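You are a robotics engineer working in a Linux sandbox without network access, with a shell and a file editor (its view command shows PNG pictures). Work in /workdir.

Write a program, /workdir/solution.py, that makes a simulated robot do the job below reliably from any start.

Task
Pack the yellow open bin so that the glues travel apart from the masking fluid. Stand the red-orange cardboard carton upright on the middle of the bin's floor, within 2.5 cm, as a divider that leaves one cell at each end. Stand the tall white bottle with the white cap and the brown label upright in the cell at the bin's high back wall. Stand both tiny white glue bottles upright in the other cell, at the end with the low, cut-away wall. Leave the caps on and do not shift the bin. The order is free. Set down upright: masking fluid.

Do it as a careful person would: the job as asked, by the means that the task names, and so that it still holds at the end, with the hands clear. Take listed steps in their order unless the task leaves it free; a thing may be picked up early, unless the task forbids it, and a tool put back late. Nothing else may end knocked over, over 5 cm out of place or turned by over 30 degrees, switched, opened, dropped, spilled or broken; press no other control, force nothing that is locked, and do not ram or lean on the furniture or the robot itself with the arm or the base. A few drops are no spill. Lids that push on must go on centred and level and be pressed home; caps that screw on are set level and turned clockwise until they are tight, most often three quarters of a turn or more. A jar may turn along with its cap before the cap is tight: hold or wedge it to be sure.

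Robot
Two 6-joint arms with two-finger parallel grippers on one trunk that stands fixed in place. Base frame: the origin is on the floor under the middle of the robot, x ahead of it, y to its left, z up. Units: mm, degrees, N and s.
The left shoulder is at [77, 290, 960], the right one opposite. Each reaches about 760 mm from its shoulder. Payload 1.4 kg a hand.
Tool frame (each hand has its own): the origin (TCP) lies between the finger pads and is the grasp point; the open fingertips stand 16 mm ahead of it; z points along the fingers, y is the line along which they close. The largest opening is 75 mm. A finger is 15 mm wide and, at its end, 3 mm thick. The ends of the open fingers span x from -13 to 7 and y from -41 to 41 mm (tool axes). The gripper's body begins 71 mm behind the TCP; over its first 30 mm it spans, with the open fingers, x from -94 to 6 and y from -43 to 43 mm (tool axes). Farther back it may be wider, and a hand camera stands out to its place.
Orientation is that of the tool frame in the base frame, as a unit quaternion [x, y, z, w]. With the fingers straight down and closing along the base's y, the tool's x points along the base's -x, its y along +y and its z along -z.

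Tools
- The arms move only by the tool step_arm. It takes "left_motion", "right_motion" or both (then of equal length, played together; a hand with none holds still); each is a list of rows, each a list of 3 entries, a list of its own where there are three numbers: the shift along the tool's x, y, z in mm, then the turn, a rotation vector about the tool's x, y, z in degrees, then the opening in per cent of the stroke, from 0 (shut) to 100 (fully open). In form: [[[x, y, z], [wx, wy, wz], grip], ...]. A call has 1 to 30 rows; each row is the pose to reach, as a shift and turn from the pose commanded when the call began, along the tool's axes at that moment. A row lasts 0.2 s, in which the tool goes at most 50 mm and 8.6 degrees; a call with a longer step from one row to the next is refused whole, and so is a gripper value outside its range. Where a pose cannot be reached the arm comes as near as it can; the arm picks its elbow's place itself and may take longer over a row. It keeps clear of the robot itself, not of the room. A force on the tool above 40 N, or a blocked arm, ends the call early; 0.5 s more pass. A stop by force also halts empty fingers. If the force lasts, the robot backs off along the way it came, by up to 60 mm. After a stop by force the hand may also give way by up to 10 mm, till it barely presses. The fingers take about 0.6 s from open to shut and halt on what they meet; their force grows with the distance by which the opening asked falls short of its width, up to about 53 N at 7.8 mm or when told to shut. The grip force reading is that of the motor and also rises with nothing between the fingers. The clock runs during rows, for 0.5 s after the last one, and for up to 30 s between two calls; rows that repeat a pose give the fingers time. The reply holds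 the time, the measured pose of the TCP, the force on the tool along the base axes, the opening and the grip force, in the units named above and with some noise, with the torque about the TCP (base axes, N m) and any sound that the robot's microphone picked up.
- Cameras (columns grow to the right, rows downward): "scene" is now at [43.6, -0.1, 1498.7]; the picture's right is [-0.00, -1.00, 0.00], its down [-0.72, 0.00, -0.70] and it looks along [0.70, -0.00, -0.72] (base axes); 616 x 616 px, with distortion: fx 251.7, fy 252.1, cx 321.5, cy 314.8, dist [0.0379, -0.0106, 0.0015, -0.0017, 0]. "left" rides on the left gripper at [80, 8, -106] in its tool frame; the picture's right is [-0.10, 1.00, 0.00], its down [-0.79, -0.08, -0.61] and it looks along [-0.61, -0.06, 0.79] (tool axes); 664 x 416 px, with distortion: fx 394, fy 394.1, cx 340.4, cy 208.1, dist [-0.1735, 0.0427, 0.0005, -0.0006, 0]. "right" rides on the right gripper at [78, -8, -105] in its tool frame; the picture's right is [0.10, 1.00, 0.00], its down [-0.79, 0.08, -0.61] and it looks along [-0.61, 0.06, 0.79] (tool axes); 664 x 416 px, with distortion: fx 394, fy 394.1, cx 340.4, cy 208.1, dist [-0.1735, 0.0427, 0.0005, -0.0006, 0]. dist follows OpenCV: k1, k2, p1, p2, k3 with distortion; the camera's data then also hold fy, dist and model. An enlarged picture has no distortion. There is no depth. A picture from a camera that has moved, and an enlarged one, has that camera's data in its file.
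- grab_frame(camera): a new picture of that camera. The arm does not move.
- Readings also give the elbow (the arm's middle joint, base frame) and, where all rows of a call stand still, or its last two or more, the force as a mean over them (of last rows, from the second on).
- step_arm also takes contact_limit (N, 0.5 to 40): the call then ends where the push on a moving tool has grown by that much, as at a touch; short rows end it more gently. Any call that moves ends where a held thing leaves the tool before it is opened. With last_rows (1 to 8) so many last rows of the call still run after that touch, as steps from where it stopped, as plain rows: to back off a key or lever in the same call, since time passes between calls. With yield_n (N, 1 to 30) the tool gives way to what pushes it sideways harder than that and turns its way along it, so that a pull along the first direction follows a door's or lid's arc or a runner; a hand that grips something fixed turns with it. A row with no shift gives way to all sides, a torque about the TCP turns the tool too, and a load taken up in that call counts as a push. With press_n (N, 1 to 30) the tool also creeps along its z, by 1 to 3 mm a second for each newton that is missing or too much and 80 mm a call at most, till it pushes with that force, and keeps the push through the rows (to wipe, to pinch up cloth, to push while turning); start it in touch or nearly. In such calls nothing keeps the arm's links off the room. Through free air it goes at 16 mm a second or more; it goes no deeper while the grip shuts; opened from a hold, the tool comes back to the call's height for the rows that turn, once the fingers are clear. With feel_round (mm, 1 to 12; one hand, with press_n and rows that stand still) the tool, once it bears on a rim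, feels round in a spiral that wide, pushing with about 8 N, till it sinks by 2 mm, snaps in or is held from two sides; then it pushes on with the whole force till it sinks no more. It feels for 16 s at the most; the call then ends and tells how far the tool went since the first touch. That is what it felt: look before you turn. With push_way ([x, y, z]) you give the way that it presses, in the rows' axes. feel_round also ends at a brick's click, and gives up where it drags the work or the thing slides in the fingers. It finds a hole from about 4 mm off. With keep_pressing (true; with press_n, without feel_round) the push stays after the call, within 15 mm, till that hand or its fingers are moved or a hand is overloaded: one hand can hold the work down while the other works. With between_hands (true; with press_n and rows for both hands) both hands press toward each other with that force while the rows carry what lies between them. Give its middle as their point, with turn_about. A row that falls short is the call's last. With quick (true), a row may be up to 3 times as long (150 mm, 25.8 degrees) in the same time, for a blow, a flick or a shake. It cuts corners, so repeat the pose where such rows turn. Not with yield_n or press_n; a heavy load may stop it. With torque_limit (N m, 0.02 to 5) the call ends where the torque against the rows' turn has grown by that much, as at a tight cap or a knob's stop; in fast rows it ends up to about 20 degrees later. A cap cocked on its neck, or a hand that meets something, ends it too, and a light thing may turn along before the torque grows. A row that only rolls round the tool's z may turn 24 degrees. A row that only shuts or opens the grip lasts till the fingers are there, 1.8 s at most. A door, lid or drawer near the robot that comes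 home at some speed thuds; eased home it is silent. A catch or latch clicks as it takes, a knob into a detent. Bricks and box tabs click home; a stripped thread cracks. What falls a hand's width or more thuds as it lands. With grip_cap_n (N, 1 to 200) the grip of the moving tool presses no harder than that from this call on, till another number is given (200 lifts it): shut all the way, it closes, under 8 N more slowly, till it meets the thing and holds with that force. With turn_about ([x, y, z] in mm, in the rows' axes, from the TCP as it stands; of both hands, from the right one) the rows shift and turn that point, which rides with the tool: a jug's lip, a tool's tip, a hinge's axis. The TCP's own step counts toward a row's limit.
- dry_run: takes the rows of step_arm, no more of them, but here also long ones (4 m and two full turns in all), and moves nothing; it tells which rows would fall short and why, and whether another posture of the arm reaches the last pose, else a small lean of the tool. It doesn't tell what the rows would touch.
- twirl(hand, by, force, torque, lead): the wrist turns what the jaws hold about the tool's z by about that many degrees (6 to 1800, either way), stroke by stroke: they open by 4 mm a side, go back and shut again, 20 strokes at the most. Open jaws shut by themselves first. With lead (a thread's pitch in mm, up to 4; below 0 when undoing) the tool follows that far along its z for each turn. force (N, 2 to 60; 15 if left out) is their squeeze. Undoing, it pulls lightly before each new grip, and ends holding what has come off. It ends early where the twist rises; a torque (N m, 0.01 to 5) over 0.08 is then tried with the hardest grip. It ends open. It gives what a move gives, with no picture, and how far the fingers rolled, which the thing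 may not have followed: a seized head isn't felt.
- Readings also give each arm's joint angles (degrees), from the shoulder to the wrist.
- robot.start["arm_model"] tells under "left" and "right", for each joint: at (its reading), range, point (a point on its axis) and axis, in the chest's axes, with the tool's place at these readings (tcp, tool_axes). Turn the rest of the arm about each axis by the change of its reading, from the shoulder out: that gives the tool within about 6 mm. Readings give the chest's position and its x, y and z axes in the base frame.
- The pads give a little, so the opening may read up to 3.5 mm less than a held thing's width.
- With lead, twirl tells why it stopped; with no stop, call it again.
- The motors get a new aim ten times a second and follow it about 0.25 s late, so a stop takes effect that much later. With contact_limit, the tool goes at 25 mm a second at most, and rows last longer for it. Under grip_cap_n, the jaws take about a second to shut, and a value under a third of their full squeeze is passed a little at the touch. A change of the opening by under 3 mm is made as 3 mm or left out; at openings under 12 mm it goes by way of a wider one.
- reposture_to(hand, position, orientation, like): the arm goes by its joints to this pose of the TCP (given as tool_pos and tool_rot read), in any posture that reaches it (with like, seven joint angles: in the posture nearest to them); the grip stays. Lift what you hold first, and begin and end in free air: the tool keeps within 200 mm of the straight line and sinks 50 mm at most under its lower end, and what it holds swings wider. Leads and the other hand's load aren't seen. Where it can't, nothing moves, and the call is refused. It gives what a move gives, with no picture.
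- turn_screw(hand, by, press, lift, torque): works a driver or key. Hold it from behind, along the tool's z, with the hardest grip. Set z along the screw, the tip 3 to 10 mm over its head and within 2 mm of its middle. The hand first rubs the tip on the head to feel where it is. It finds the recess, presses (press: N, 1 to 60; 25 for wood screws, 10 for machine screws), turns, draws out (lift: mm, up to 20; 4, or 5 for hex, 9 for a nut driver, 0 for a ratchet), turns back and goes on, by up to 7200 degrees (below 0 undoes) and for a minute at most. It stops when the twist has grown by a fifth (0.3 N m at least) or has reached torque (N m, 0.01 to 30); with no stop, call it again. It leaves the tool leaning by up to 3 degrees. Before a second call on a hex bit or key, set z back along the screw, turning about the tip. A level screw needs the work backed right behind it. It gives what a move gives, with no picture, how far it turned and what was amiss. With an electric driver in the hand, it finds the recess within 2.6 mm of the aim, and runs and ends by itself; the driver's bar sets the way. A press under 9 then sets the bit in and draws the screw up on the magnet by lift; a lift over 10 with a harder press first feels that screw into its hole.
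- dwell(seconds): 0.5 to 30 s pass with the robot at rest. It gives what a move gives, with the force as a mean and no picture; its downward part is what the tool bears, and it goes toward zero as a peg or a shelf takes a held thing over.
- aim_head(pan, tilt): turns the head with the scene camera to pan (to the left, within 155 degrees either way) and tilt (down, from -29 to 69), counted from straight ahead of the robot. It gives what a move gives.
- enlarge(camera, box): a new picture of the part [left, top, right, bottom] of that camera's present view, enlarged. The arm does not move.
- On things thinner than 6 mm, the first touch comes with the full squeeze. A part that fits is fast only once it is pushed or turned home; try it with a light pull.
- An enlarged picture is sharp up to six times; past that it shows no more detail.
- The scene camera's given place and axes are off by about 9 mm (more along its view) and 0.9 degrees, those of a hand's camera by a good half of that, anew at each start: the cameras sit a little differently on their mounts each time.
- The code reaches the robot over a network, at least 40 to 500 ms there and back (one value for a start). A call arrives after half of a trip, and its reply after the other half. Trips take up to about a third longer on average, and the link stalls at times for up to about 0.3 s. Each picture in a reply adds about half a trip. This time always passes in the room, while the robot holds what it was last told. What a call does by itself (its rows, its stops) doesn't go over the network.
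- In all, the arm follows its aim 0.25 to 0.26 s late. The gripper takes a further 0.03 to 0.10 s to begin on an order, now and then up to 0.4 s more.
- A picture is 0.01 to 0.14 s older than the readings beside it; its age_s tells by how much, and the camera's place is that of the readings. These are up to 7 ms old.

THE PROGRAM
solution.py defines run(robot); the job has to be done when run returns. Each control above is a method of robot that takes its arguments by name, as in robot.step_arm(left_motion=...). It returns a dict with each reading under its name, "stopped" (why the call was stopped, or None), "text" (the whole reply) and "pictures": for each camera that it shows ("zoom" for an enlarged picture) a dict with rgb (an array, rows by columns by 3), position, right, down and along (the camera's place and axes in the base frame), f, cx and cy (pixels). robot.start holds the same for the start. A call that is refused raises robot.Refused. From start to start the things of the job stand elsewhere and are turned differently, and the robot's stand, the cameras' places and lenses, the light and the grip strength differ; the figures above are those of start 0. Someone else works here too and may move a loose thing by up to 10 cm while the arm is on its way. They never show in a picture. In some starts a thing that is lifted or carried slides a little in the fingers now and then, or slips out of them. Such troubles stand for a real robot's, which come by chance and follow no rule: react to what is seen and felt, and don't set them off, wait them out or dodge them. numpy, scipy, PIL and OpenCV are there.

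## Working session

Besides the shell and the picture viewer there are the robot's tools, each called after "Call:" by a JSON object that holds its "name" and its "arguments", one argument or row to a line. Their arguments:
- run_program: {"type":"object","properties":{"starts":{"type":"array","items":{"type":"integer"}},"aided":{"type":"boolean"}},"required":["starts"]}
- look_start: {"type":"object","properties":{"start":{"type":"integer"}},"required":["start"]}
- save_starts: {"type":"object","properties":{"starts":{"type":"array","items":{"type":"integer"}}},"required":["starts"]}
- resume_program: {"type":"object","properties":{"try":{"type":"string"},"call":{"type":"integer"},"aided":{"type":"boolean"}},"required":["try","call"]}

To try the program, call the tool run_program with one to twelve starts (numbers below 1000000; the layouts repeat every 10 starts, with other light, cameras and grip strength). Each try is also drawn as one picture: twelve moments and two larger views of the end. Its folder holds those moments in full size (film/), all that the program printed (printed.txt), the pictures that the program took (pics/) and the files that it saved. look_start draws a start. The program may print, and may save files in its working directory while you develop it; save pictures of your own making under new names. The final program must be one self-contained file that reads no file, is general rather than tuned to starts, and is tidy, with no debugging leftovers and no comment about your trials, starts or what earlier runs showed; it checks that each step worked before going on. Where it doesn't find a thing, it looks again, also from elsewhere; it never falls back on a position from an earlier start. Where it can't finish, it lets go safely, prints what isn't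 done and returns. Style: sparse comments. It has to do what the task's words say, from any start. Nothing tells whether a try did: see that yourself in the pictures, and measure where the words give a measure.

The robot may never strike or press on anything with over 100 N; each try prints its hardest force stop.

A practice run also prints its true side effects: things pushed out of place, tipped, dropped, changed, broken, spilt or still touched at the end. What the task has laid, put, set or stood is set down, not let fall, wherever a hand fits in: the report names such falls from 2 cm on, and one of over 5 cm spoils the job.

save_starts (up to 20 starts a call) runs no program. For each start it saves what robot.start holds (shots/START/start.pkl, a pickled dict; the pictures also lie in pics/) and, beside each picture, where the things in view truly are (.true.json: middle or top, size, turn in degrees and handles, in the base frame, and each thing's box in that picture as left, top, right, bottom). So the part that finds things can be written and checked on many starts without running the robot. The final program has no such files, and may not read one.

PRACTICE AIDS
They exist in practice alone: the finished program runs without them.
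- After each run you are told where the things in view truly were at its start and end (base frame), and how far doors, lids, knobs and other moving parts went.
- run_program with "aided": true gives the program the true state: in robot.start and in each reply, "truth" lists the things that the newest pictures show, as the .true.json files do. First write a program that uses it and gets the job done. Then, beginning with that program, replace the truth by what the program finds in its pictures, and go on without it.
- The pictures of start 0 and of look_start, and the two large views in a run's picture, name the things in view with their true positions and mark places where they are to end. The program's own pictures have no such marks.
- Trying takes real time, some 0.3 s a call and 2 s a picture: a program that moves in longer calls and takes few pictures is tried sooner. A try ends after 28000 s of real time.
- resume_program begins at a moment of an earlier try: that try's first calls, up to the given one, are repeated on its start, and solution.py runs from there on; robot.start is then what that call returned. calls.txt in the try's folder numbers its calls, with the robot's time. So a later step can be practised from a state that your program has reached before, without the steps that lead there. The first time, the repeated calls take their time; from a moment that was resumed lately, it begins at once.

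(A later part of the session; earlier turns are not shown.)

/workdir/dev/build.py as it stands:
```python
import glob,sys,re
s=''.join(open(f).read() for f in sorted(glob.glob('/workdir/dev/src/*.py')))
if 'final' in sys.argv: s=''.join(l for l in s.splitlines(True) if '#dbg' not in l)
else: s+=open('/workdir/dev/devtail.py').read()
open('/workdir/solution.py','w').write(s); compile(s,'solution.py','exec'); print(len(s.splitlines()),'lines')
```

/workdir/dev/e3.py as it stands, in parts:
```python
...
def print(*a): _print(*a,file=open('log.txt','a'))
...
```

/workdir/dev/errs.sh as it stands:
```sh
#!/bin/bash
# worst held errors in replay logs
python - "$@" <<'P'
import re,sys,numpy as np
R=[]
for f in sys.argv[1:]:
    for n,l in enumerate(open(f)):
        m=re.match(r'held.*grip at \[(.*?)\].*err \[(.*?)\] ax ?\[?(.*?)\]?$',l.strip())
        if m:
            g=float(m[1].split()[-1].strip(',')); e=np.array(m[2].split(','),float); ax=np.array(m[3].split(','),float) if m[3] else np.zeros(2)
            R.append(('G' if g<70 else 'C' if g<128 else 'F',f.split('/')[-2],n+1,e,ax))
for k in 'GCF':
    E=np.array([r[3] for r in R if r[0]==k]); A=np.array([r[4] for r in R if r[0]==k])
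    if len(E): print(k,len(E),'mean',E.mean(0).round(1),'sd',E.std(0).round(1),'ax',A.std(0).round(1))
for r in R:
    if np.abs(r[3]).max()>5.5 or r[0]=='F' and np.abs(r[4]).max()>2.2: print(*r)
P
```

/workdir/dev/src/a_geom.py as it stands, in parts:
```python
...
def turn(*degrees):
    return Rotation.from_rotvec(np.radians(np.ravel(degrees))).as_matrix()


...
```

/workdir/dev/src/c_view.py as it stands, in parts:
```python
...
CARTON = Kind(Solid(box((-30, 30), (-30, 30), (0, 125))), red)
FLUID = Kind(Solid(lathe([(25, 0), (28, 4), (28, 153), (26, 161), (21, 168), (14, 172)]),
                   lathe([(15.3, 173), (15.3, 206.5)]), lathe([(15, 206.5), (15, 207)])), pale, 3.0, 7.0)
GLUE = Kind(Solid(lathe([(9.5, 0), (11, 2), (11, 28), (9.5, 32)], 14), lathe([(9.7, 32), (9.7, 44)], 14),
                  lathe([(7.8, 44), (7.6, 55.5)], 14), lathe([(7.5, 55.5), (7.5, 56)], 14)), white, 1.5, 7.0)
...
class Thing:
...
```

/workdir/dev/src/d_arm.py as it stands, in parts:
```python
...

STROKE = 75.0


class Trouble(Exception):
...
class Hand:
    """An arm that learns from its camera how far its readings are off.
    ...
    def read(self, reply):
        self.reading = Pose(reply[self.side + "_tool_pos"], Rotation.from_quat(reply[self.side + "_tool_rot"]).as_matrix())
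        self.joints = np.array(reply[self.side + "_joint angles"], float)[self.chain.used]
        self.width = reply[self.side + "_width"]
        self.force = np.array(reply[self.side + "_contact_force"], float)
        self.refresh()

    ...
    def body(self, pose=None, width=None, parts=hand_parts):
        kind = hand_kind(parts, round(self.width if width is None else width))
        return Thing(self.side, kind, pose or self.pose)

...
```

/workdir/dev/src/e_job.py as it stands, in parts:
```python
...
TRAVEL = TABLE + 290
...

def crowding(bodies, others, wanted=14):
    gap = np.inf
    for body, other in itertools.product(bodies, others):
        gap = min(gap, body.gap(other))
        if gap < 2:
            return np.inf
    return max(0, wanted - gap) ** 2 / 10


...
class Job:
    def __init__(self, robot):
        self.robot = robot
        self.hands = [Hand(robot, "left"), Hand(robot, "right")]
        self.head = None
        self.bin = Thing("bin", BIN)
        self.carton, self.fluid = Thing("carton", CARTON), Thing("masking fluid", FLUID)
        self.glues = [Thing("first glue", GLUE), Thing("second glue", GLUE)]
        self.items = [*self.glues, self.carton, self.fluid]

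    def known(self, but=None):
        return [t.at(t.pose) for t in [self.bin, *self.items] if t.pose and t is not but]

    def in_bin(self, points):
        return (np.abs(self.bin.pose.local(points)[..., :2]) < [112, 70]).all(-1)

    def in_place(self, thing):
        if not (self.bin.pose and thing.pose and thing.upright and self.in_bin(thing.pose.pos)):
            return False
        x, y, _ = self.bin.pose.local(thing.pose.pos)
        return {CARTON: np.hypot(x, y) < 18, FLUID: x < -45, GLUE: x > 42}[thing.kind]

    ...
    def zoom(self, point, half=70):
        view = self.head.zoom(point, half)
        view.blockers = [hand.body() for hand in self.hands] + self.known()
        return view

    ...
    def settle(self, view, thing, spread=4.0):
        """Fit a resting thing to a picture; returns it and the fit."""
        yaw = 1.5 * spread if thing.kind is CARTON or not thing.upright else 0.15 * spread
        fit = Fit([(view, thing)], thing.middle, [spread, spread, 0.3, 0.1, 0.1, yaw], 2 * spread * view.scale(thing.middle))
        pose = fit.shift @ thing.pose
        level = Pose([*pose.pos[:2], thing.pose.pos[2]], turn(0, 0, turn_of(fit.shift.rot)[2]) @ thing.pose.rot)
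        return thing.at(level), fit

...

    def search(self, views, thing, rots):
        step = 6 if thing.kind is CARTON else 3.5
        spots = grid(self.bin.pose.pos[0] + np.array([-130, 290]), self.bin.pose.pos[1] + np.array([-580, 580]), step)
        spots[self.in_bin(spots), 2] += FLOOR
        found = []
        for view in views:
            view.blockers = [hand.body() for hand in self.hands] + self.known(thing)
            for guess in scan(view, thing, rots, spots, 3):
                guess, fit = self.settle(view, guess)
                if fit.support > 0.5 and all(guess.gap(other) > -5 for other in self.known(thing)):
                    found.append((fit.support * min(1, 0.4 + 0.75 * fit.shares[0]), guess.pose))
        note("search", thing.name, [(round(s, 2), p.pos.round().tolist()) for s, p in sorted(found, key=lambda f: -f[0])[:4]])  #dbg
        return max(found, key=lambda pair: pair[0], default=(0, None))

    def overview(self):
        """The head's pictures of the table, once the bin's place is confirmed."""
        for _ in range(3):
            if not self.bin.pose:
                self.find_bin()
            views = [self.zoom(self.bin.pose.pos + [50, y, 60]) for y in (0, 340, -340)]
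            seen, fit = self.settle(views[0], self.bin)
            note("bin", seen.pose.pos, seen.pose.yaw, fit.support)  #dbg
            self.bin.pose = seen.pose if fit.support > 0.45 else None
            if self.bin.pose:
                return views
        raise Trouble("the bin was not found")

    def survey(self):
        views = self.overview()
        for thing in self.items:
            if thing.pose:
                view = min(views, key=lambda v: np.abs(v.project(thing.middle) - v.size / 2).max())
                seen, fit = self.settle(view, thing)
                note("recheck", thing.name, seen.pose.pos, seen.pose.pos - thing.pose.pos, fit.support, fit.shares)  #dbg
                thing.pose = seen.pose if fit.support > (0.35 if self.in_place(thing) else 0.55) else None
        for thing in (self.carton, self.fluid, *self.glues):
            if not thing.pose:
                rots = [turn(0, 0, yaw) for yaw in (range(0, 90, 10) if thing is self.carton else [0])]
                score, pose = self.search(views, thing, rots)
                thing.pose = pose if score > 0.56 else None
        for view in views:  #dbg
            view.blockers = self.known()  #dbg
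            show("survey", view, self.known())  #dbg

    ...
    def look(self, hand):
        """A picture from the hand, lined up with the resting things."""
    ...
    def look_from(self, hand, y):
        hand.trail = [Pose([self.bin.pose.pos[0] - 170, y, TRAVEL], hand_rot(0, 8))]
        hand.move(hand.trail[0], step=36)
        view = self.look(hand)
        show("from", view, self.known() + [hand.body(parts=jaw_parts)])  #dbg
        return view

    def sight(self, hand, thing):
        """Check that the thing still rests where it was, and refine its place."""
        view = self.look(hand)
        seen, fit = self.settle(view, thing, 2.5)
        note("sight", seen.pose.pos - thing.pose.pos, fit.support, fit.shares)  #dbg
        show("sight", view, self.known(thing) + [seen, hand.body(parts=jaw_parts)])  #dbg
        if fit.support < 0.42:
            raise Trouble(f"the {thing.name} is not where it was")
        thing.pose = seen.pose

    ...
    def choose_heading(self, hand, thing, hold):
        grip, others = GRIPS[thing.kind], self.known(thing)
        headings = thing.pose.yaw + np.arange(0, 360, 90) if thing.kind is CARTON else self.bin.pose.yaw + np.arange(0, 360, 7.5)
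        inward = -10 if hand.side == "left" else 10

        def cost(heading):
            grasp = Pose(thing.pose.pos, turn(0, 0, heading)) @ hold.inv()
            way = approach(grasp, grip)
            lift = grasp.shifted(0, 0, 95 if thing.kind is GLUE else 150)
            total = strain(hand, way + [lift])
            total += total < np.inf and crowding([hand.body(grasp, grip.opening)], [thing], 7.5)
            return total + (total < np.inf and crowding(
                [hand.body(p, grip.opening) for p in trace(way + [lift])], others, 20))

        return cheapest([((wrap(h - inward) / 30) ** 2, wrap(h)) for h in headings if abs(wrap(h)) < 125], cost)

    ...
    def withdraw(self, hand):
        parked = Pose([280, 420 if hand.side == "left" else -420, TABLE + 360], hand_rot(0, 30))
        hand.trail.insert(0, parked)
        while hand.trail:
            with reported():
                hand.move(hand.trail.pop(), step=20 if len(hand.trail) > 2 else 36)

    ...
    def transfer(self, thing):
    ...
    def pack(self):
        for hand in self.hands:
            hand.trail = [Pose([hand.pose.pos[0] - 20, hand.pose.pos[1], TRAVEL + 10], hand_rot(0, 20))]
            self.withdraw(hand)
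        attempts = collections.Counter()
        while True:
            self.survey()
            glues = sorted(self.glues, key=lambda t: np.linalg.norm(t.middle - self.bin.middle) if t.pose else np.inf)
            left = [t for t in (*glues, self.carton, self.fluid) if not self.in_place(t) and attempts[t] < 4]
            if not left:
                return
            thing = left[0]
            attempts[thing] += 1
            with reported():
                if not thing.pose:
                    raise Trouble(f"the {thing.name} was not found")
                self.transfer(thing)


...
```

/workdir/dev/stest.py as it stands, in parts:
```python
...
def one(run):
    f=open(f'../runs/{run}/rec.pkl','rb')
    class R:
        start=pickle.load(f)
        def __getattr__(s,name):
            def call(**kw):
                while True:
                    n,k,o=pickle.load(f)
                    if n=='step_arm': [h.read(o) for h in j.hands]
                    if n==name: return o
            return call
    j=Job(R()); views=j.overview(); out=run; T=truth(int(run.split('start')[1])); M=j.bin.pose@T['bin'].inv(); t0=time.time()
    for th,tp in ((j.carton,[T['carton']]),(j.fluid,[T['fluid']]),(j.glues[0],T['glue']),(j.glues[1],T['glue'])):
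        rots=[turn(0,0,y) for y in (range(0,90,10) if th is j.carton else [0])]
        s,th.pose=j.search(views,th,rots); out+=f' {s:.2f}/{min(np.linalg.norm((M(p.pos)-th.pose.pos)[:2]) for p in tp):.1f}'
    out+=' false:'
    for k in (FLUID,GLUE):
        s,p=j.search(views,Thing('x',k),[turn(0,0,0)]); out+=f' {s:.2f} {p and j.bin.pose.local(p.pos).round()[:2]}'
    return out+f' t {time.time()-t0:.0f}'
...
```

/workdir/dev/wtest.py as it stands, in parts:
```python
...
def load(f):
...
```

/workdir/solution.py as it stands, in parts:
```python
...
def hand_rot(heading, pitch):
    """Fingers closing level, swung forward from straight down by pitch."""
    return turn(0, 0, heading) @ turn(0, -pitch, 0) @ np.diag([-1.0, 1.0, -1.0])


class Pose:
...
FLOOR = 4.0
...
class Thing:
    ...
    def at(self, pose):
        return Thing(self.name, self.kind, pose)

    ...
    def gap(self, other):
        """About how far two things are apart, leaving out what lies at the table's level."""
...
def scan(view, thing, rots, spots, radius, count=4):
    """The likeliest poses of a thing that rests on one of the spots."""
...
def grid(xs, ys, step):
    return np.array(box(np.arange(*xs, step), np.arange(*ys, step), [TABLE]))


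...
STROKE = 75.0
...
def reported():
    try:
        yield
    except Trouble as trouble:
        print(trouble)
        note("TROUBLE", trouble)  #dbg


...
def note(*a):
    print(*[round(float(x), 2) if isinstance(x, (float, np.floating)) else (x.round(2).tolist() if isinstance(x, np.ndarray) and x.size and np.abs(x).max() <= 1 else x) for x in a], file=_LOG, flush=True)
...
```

```bash
cd /workdir/dev; python - <<'P'
s=open('src/e_job.py').read()
s=s.replace('''    def search(self, views, thing, rots):
        step = 6 if thing.kind is CARTON else 3.5
''','''    def search(self, views, thing):
        """The score and pose of the best match for a thing on the table or in the bin."""
        rots = [turn(0, 0, yaw) for yaw in (range(0, 90, 10) if thing.kind is CARTON else [0])]
        step = 6 if thing.kind is CARTON else 3.5
''')
s=s.replace('''                rots = [turn(0, 0, yaw) for yaw in (range(0, 90, 10) if thing is self.carton else [0])]
                score, pose = self.search(views, thing, rots)
                thing.pose = pose if score > 0.56 else None
''','''                score, pose = self.search(views, thing)
                thing.pose = pose if score > 0.6 else None
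''')
s=s.replace('''    def sight(self, hand, thing):''','''    def hunt(self, thing):
        """Look through the hands' cameras for a thing that the head does not see."""
        for hand, y in itertools.product(self.hands[::1 if thing.kind is GLUE else -1], (150, 330)):
            view = self.look_from(hand, self.bin.pose.pos[1] + (y if hand.side == "left" else -y))
            score, pose = self.search([view], thing)
            if score > 0.52:
                thing.pose = pose
            if thing.pose or y > 200:
                self.withdraw(hand)
            if thing.pose:
                return
        raise Trouble(f"the {thing.name} was not found")

    def sight(self, hand, thing):''')
s=s.replace('''                    raise Trouble(f"the {thing.name} was not found")
                self.transfer(thing)''','''                    self.hunt(thing)
                if not self.in_place(thing):
                    self.transfer(thing)''')
open('src/e_job.py','w').write(s)
s=open('stest.py').read()
s=s.replace("j.search(views,th,rots)","j.search(views,th)").replace("Thing('x',k),[turn(0,0,0)])","Thing('x',k))")
open('stest.py','w').write(s)
P
cat > htest.py <<'P'
"""search in the hands' first views"""
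from lib import *
import multiprocessing as mp, time
cv2.setNumThreads(1)
def one(run):
    f=open(f'../runs/{run}/rec.pkl','rb')
    class R:
        start=pickle.load(f)
        def __getattr__(s,name):
            def call(**kw):
                while True:
                    n,k,o=pickle.load(f)
                    if n=='step_arm': [h.read(o) for h in j.hands]
                    if n==name and k.get('camera')==kw.get('camera'): return o
            return call
    j=Job(R()); j.survey(); out=run; t0=time.time()
    for hand,things in zip(j.hands,(j.glues+[j.fluid],[j.carton,j.fluid])):
        if hand.side=='right': j.glues[0].pose=j.glues[1].pose=None
        v=j.look(hand)
        for th in things:
            p0=th.pose; th.pose=None; s,p=j.search([v],th); th.pose=p0
            out+=f' {th.name[:3]} {s:.2f}/{p and np.linalg.norm(p.pos-p0.pos):.1f}' if p else f' {th.name[:3]} -'
        out+=' false:'+' '.join(f'{j.search([v],Thing("x",k))[0]:.2f}' for k in (GLUE,FLUID,CARTON))+' |'
    return out+f' t {time.time()-t0:.0f}'
if __name__=='__main__':
    with mp.Pool(2) as P:
        for o in P.imap(one,sys.argv[1:]): print(o)
P
export OMP_NUM_THREADS=1; python htest.py $(ls ../runs | grep -e 012_)
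```

```text
012_start12 fir - sec - mas - false:0.00 0.00 0.00 | car - mas - false:0.00 0.00 0.00 | t 16
012_start13 fir - sec - mas - false:0.00 0.00 0.00 | car - mas - false:0.00 0.00 0.00 | t 18
012_start14 fir - sec - mas - false:0.00 0.00 0.00 | car - mas - false:0.00 0.00 0.00 | t 20
012_start15 fir - sec - mas - false:0.00 0.00 0.00 | car - mas - false:0.00 0.00 0.00 | t 16
012_start16 fir - sec - mas - false:0.00 0.00 0.00 | car - mas - false:0.00 0.00 0.00 | t 19
012_start17 fir - sec - mas - false:0.00 0.00 0.00 | car - mas - false:0.00 0.00 0.00 | t 18
012_start18 fir - sec - mas - false:0.00 0.00 0.00 | car - mas - false:0.00 0.00 0.00 | t 16
012_start19 fir - sec - mas - false:0.00 0.00 0.00 | car - mas - false:0.00 0.00 0.00 | t 18
```

```bash
cd /workdir/dev; python - <<'P'
s=open('src/e_job.py').read()
s=s.replace('''            view.blockers = [hand.body() for hand in self.hands] + self.known(thing)
''','''            view.blockers = [b for b in view.blockers if b.name in SIDES] + self.known(thing)
''')
s=s.replace('''[Hand(robot, "left"), Hand(robot, "right")]''','''[Hand(robot, side) for side in SIDES]''')
s=s.replace('''        for view in views:  #dbg
            view.blockers = self.known()  #dbg
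''','''        for view in views:  #dbg
''')
open('src/e_job.py','w').write(s)
s=open('src/d_arm.py').read()
s=s.replace("STROKE = 75.0\n","STROKE = 75.0\nSIDES = {\"left\": 1, \"right\": -1}\n")
open('src/d_arm.py','w').write(s)
s=open('src/e_job.py').read()
s=s.replace('''(y if hand.side == "left" else -y)''','''SIDES[hand.side] * y''').replace('''420 if hand.side == "left" else -420''','''420 * SIDES[hand.side]''').replace('''-10 if hand.side == "left" else 10''','''-10 * SIDES[hand.side]''')
open('src/e_job.py','w').write(s)
P
export OMP_NUM_THREADS=1; python htest.py $(ls ../runs | grep -e 012_)
```

```text
012_start12 fir 0.76/0.5 sec 0.78/0.5 mas 0.45/237.8 false:0.64 0.45 0.00 | car 0.92/1.1 mas 0.78/2.0 false:0.73 0.54 0.00 | t 11
012_start13 fir 0.77/0.2 sec 0.79/0.3 mas - false:0.62 0.00 0.00 | car - mas 0.80/1.1 false:0.79 0.44 0.00 | t 11
012_start14 fir 0.73/0.3 sec 0.71/0.6 mas 0.48/259.3 false:0.63 0.48 0.57 | car 0.27/322.4 mas 0.81/1.2 false:0.69 0.41 0.27 | t 14
012_start15 fir 0.63/11.9 sec 0.65/11.3 mas 0.85/2.2 false:0.60 0.53 0.52 | car 0.69/0.3 mas 0.59/1.5 false:0.76 0.00 0.00 | t 13
012_start16 fir 0.69/0.2 sec 0.69/0.5 mas 0.79/1.6 false:0.62 0.51 0.50 | car 0.67/0.7 mas 0.74/0.6 false:0.74 0.52 0.00 | t 13
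012_start17 fir 0.77/0.1 sec 0.73/0.4 mas 0.43/306.2 false:0.58 0.43 0.00 | car 0.82/0.9 mas 0.81/1.0 false:0.78 0.39 0.36 | t 12
012_start18 fir 0.67/425.3 sec 0.67/367.2 mas 0.43/54.4 false:0.67 0.43 0.00 | car - mas 0.75/1.9 false:0.79 0.44 0.00 | t 12
012_start19 fir 0.67/9.0 sec 0.65/364.4 mas 0.70/4.8 false:0.65 0.44 0.49 | car 0.85/1.0 mas 0.80/1.2 false:0.72 0.50 0.00 | t 12
```

```bash
cd /workdir/dev; python - <<'P'
import cv2,numpy as np
ims=[cv2.imread(f'../runs/012_start{s}/dbg_004.jpg') for s in (12,15,18,19)]
cv2.imwrite('m0.png',np.vstack([np.hstack(ims[:2]),np.hstack(ims[2:])]))
P
```

```text
(no output)
```

View /workdir/dev/m0.png

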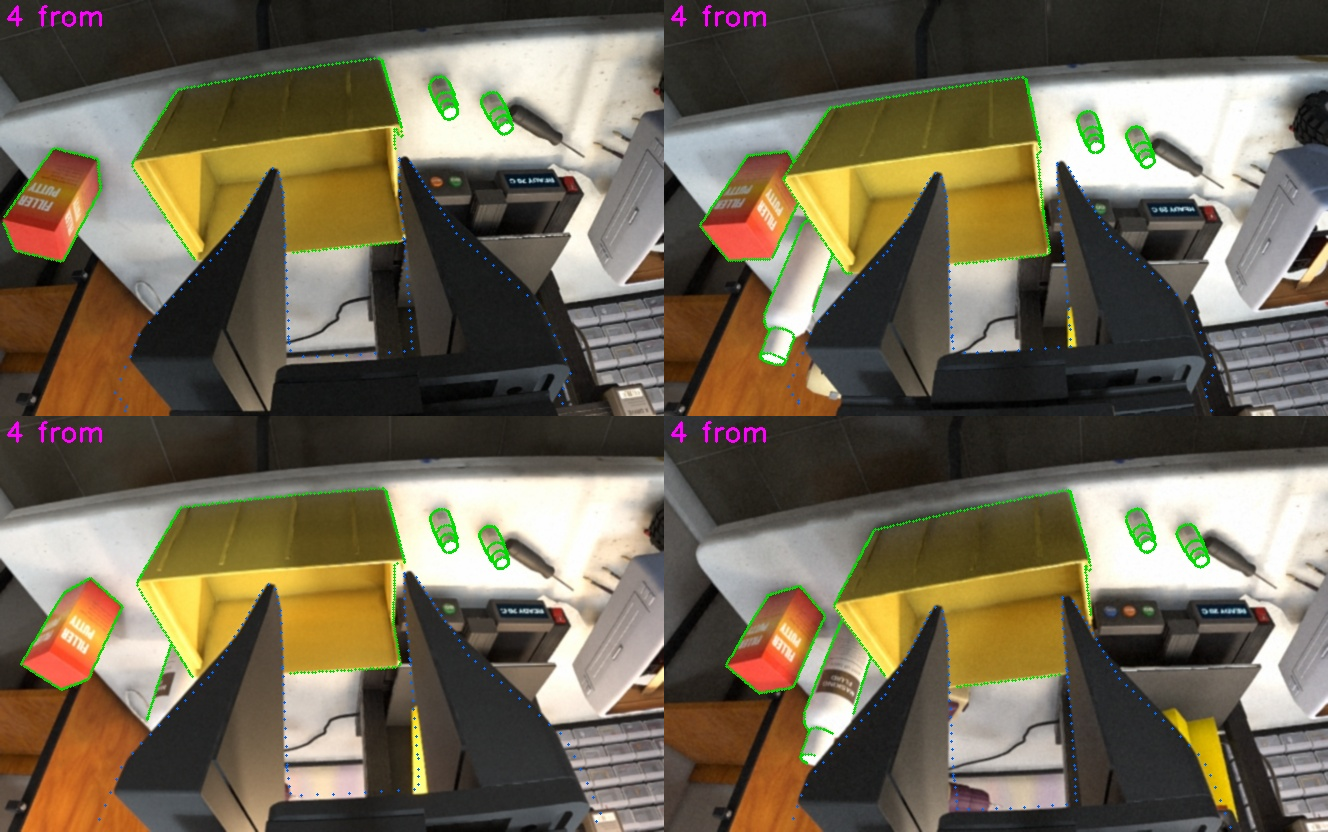

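```bash
cd /workdir/dev; python - <<'P'
s=open('src/e_job.py').read()
old=s[s.index("    def search(self"):s.index("    def overview(self")]
new='''    def search(self, views, thing):
        """Where the thing may rest on the table or in the bin, as (score, pose)."""
        rots = [turn(0, 0, yaw) for yaw in (range(0, 90, 10) if thing.kind is CARTON else [0])]
        step = 6 if thing.kind is CARTON else 3.5
        spots = grid(self.bin.pose.pos[0] + np.array([-130, 290]), self.bin.pose.pos[1] + np.array([-580, 580]), step)
        spots[self.in_bin(spots), 2] += FLOOR
        found = []
        for view in views:
            view.blockers = [b for b in view.blockers if b.name in SIDES] + self.known(thing)
            for guess in scan(view, thing, rots, spots, 3):
                guess, fit = self.settle(view, guess)
                if fit.support > 0.5 and all(guess.gap(other) > -5 for other in self.known(thing)):
                    found.append((fit.support * min(1, 0.4 + 0.75 * fit.shares[0]), guess.pose))
        note("search", thing.name, [(round(float(s), 2), p.pos.round().tolist()) for s, p in sorted(found, key=lambda f: -f[0])[:4]])  #dbg
        return found

'''
s=s.replace(old,new)
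s=s.replace('''                score, pose = self.search(views, thing)
                thing.pose = pose if score > 0.6 else None
''','''                thing.pose = best(self.search(views, thing), 0.6)
''')
old=s[s.index("    def hunt(self"):s.index("    def sight(self")]
new='''    def hunt(self, thing):
        """Look through the hands' cameras for a thing that the head does not see; several pictures must agree."""
        views, found = [], []
        for hand in self.hands:
            hand.opening = STROKE
            with reported():
                for y in (40, 190, 340):
                    views.append(self.look_from(hand, self.bin.pose.pos[1] + SIDES[hand.side] * y))
            self.withdraw(hand)
        for _, pose in self.search(views, thing):
            seen = [self.settle(view, thing.at(pose)) for view in [self.zoom(pose.pos), *views]]
            shares = np.array([fit.shares[0] for _, fit in seen])
            places = [np.linalg.norm(t.middle - thing.at(pose).middle) < 9 for t, _ in seen]
            found.append((shares @ np.multiply([fit.support for _, fit in seen], places) / (shares.sum() + 0.3), pose))
        note("hunt", thing.name, [(round(float(s), 2), p.pos.round().tolist()) for s, p in sorted(found, key=lambda f: -f[0])[:8]])  #dbg
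        thing.pose = best(found, 0.53)
        if not thing.pose:
            raise Trouble(f"the {thing.name} was not found")

'''
s=s.replace(old,new)
s=s.replace('''def crowding(''','''def best(scored, least):
    return max([(least, None), *scored], key=lambda pair: pair[0])[1]


def crowding(''')
open('src/e_job.py','w').write(s)
s=open('stest.py').read()
s=s.replace("j.search(views,th)","max(j.search(views,th),key=lambda p:p[0])").replace("""j.search(views,Thing('x',k))""","""max(j.search(views,Thing('x',k)),key=lambda p:p[0],default=(0,None))""")
open('stest.py','w').write(s)
P
python build.py; cat >> /workdir/solution.py <<'P'
_pack=Job.pack
def _test(self):
    for hand in self.hands:
        hand.trail = [Pose([hand.pose.pos[0] - 20, hand.pose.pos[1], TRAVEL + 10], hand_rot(0, 20))]
        self.withdraw(hand)
    self.survey()
    for th in (self.glues[0], self.fluid):
        p=th.pose; th.pose=None
        with reported(): self.hunt(th)
        print(th.name, p.pos, th.pose and th.pose.pos); th.pose=p
Job.pack=_test
P
```

```text
1366 lines
```

Call:
{"name": "run_program", "arguments": {
  "starts": [15,18],
  "aided": true
}}

```text
start 15: the program ran to its end; ended at 117 s after 81 calls; force stops 0; side effects: none; picture: runs/013_start15/film.png
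truly, at the start (base frame, mm): putty carton middle [489.0, -226.0, 802.0], turned -1.0 degrees; parts bin top [476.0, -4.0, 744.0], turned -178.0 degrees; masking fluid bottle middle [606.0, -214.0, 842.0], turned 156.0 degrees; glue bottle middle [458.0, 174.0, 762.0], turned -90.0 degrees; glue bottle middle [484.0, 234.0, 762.0], turned -90.0 degrees; lid middle [458.0, 174.0, 784.0], turned -90.0 degrees; lid middle [484.0, 234.0, 784.0], turned -90.0 degrees; hex driver middle [535.0, 314.0, 750.0], turned 54.0 degrees; preheat button middle [576.0, 168.0, 770.0], slid to -0.0 (shut 0.0, open 3.0); print button middle [578.0, 192.0, 770.0], slid to -0.0 (shut 0.0, open 3.0); cool button middle [573.0, 144.0, 770.0], slid to -0.0 (shut 0.0, open 3.0); parts bin middle [476.0, -4.0, 802.0], turned -178.0 degrees; printer power switch middle [585.0, 106.0, 765.0], turned to 12.0 degrees (shut -12.0, open 12.0); left rear truck wheel middle [454.0, 469.0, 793.0], turned to 0.0 degrees (shut 0.0, open 360.0); print head middle [697.0, 231.0, 1011.0], slid to -0.0 (shut -90.0, open 30.0); pleated test print middle [738.0, 212.0, 913.0], turned -89.0 degrees
truly, at the end (base frame, mm): putty carton middle [489.0, -226.0, 802.0], turned -1.0 degrees; parts bin top [476.0, -4.0, 744.0], turned -178.0 degrees; masking fluid bottle middle [606.0, -214.0, 842.0], turned 156.0 degrees; glue bottle middle [458.0, 174.0, 762.0], turned -90.0 degrees; glue bottle middle [484.0, 234.0, 762.0], turned -90.0 degrees; left rear truck wheel middle [454.0, 469.0, 793.0], turned to 0.0 degrees (shut 0.0, open 360.0); truck body shell middle [550.0, 617.0, 892.0], turned -90.0 degrees; lid middle [606.0, -214.0, 930.0], turned 156.0 degrees; long nose pliers middle [476.0, 533.0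, 744.0], turned -90.0 degrees; battery pack middle [528.0, 610.0, 834.0], turned -90.0 degrees; lid middle [484.0, 234.0, 784.0], turned -90.0 degrees; lid middle [458.0, 174.0, 784.0], turned -90.0 degrees; hex driver middle [535.0, 314.0, 750.0], turned 54.0 degrees
truly, parts that move: preheat button slides from 0 (shut) to 3 (open) mm: -0 at the start, -0 to -0 on the way, -0 at the end; print button slides from 0 (shut) to 3 (open) mm: -0 at the start, -0 to -0 on the way, -0 at the end; cool button slides from 0 (shut) to 3 (open) mm: -0 at the start, -0 to -0 on the way, -0 at the end; printer power switch turns from -12 (shut) to 12 (open) degrees: 12 at the start, 12 to 12 on the way, 12 at the end; left rear truck wheel turns from 0 (shut) to 360 (open) degrees: 0 at the start, 0 to 0 on the way, 0 at the end; print head slides from -90 (shut) to 30 (open) mm: -0 at the start, -0 to -0 on the way, -0 at the end; light bar switch turns from -12 (shut) to 12 (open) degrees: 12 at the start, 12 to 12 on the way, 12 at the end; long nose pliers handle turns from -4 (shut) to 24 (open) degrees: 0 at the start, 0 to 0 on the way, 0 at the end
first glue [489.4 228.5 740. ] [490.4 232.8 740. ]
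masking fluid [ 600.2 -224.7  740. ] [ 598.4 -224.   740. ]
not done: first glue, second glue, carton, masking fluid

start 18: the program ran to its end; ended at 94 s after 76 calls; force stops 0; side effects: none; picture: runs/013_start18/film.png
truly, at the start (base frame, mm): putty carton middle [491.0, -291.0, 802.0], turned -70.0 degrees; parts bin top [440.0, 0.0, 744.0], turned 180.0 degrees; masking fluid bottle middle [566.0, -161.0, 842.0], turned 2.0 degrees; glue bottle middle [408.0, 174.0, 762.0], turned -90.0 degrees; glue bottle middle [434.0, 234.0, 762.0], turned -90.0 degrees; lid middle [408.0, 174.0, 784.0], turned -90.0 degrees; lid middle [434.0, 234.0, 784.0], turned -90.0 degrees; parts bin middle [440.0, 0.0, 802.0], turned 180.0 degrees; cool button middle [523.0, 144.0, 770.0], slid to -0.0 (shut 0.0, open 3.0); preheat button middle [526.0, 168.0, 770.0], slid to -0.0 (shut 0.0, open 3.0); print button middle [528.0, 192.0, 770.0], slid to -0.0 (shut 0.0, open 3.0); hex driver middle [485.0, 314.0, 750.0], turned 54.0 degrees; print head middle [647.0, 231.0, 1011.0], slid to -0.0 (shut -90.0, open 30.0); lid middle [566.0, -161.0, 930.0], turned 2.0 degrees; light bar switch middle [562.0, 354.0, 765.0], turned to 12.0 degrees (shut -12.0, open 12.0); left rear truck wheel middle [404.0, 469.0, 793.0], turned to 0.0 degrees (shut 0.0, open 360.0)
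truly, at the end (base frame, mm): putty carton middle [491.0, -291.0, 802.0], turned -70.0 degrees; parts bin top [440.0, 0.0, 744.0], turned 180.0 degrees; masking fluid bottle middle [566.0, -161.0, 842.0], turned 2.0 degrees; glue bottle middle [408.0, 174.0, 762.0], turned -90.0 degrees; glue bottle middle [434.0, 234.0, 762.0], turned -90.0 degrees; left rear truck wheel middle [404.0, 469.0, 793.0], turned to 0.0 degrees (shut 0.0, open 360.0); truck body shell middle [500.0, 617.0, 892.0], turned -90.0 degrees; battery pack middle [478.0, 610.0, 834.0], turned -90.0 degrees; long nose pliers middle [426.0, 533.0, 744.0], turned -90.0 degrees; lid middle [434.0, 234.0, 784.0], turned -90.0 degrees; truck power switch middle [557.0, 588.0, 837.0], turned to -12.0 degrees (shut -12.0, open 12.0); lid middle [566.0, -161.0, 930.0], turned 2.0 degrees; hex driver middle [485.0, 314.0, 750.0], turned 54.0 degrees; print head middle [647.0, 231.0, 1011.0], slid to -0.0 (shut -90.0, open 30.0); lid middle [408.0, 174.0, 784.0], turned -90.0 degrees; model truck middle [500.0, 641.0, 834.0], turned -90.0 degrees
truly, parts that move: cool button slides from 0 (shut) to 3 (open) mm: -0 at the start, -0 to -0 on the way, -0 at the end; preheat button slides from 0 (shut) to 3 (open) mm: -0 at the start, -0 to -0 on the way, -0 at the end; print button slides from 0 (shut) to 3 (open) mm: -0 at the start, -0 to -0 on the way, -0 at the end; print head slides from -90 (shut) to 30 (open) mm: -0 at the start, -0 to -0 on the way, -0 at the end; light bar switch turns from -12 (shut) to 12 (open) degrees: 12 at the start, 12 to 12 on the way, 12 at the end; left rear truck wheel turns from 0 (shut) to 360 (open) degrees: 0 at the start, 0 to 0 on the way, 0 at the end; long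 nose pliers handle turns from -4 (shut) to 24 (open) degrees: 0 at the start, 0 to 0 on the way, 0 at the end; right rear truck wheel turns from 0 (shut) to 360 (open) degrees: 0 at the start, 0 to 0 on the way, 0 at the end
first glue [388.1 163.2 740. ] [388.6 164.1 740. ]
masking fluid [ 552.2 -170.7  740. ] [ 547.5 -170.5  740. ]
not done: first glue, second glue, carton, masking fluid
```

```bash
cd /workdir/dev; grep -h '^hunt' ../runs/013_*/log.txt; python build.py
cat > stat.sh <<'P'
#!/bin/bash
# stat.sh 014 : digest of a batch
cd /workdir/dev; R=$(ls ../runs | grep "^$1_")
python slides.py $R | grep -v -E 'rows (1[0-9]|2[0-9]) shift\(world\) \[ ?-? ?[0-9]+\. +-?[0-9]+\. +-?[0-8]\.\]' | cut -c1-170
python moves.py $R | grep -v brush
./errs.sh ../runs/$1_start*/log.txt
grep -H -e TROUBLE -e 'still there' -e '^hunt' -e Traceback ../runs/$1_start*/log.txt | cut -c9-200
P
chmod +x stat.sh
```

```text
hunt first glue [(0.69, [490.0, 233.0, 740.0]), (0.69, [490.0, 230.0, 740.0]), (0.55, [479.0, 222.0, 740.0]), (0.52, [594.0, 352.0, 740.0]), (0.49, [478.0, 227.0, 740.0]), (0.46, [444.0, 160.0, 740.0]), (0.46, [480.0, 233.0, 740.0]), (0.45, [607.0, 329.0, 740.0])]
hunt masking fluid [(0.73, [598.0, -224.0, 740.0]), (0.73, [598.0, -222.0, 740.0]), (0.72, [600.0, -225.0, 740.0]), (0.72, [595.0, -224.0, 740.0]), (0.72, [596.0, -221.0, 740.0]), (0.72, [602.0, -227.0, 740.0]), (0.71, [608.0, -224.0, 740.0]), (0.68, [608.0, -220.0, 740.0])]
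hunt first glue [(0.69, [389.0, 164.0, 740.0]), (0.69, [388.0, 163.0, 740.0]), (0.69, [387.0, 163.0, 740.0]), (0.55, [379.0, 155.0, 740.0]), (0.49, [378.0, 157.0, 740.0]), (0.44, [395.0, 232.0, 740.0]), (0.44, [372.0, 164.0, 740.0]), (0.36, [688.0, 477.0, 740.0])]
hunt masking fluid [(0.65, [548.0, -171.0, 740.0]), (0.65, [549.0, -170.0, 740.0]), (0.62, [560.0, -169.0, 740.0]), (0.42, [710.0, 88.0, 740.0]), (0.41, [683.0, 87.0, 740.0]), (0.41, [670.0, 94.0, 740.0]), (0.39, [686.0, 91.0, 740.0]), (0.37, [618.0, 347.0, 740.0])]
1366 lines
```

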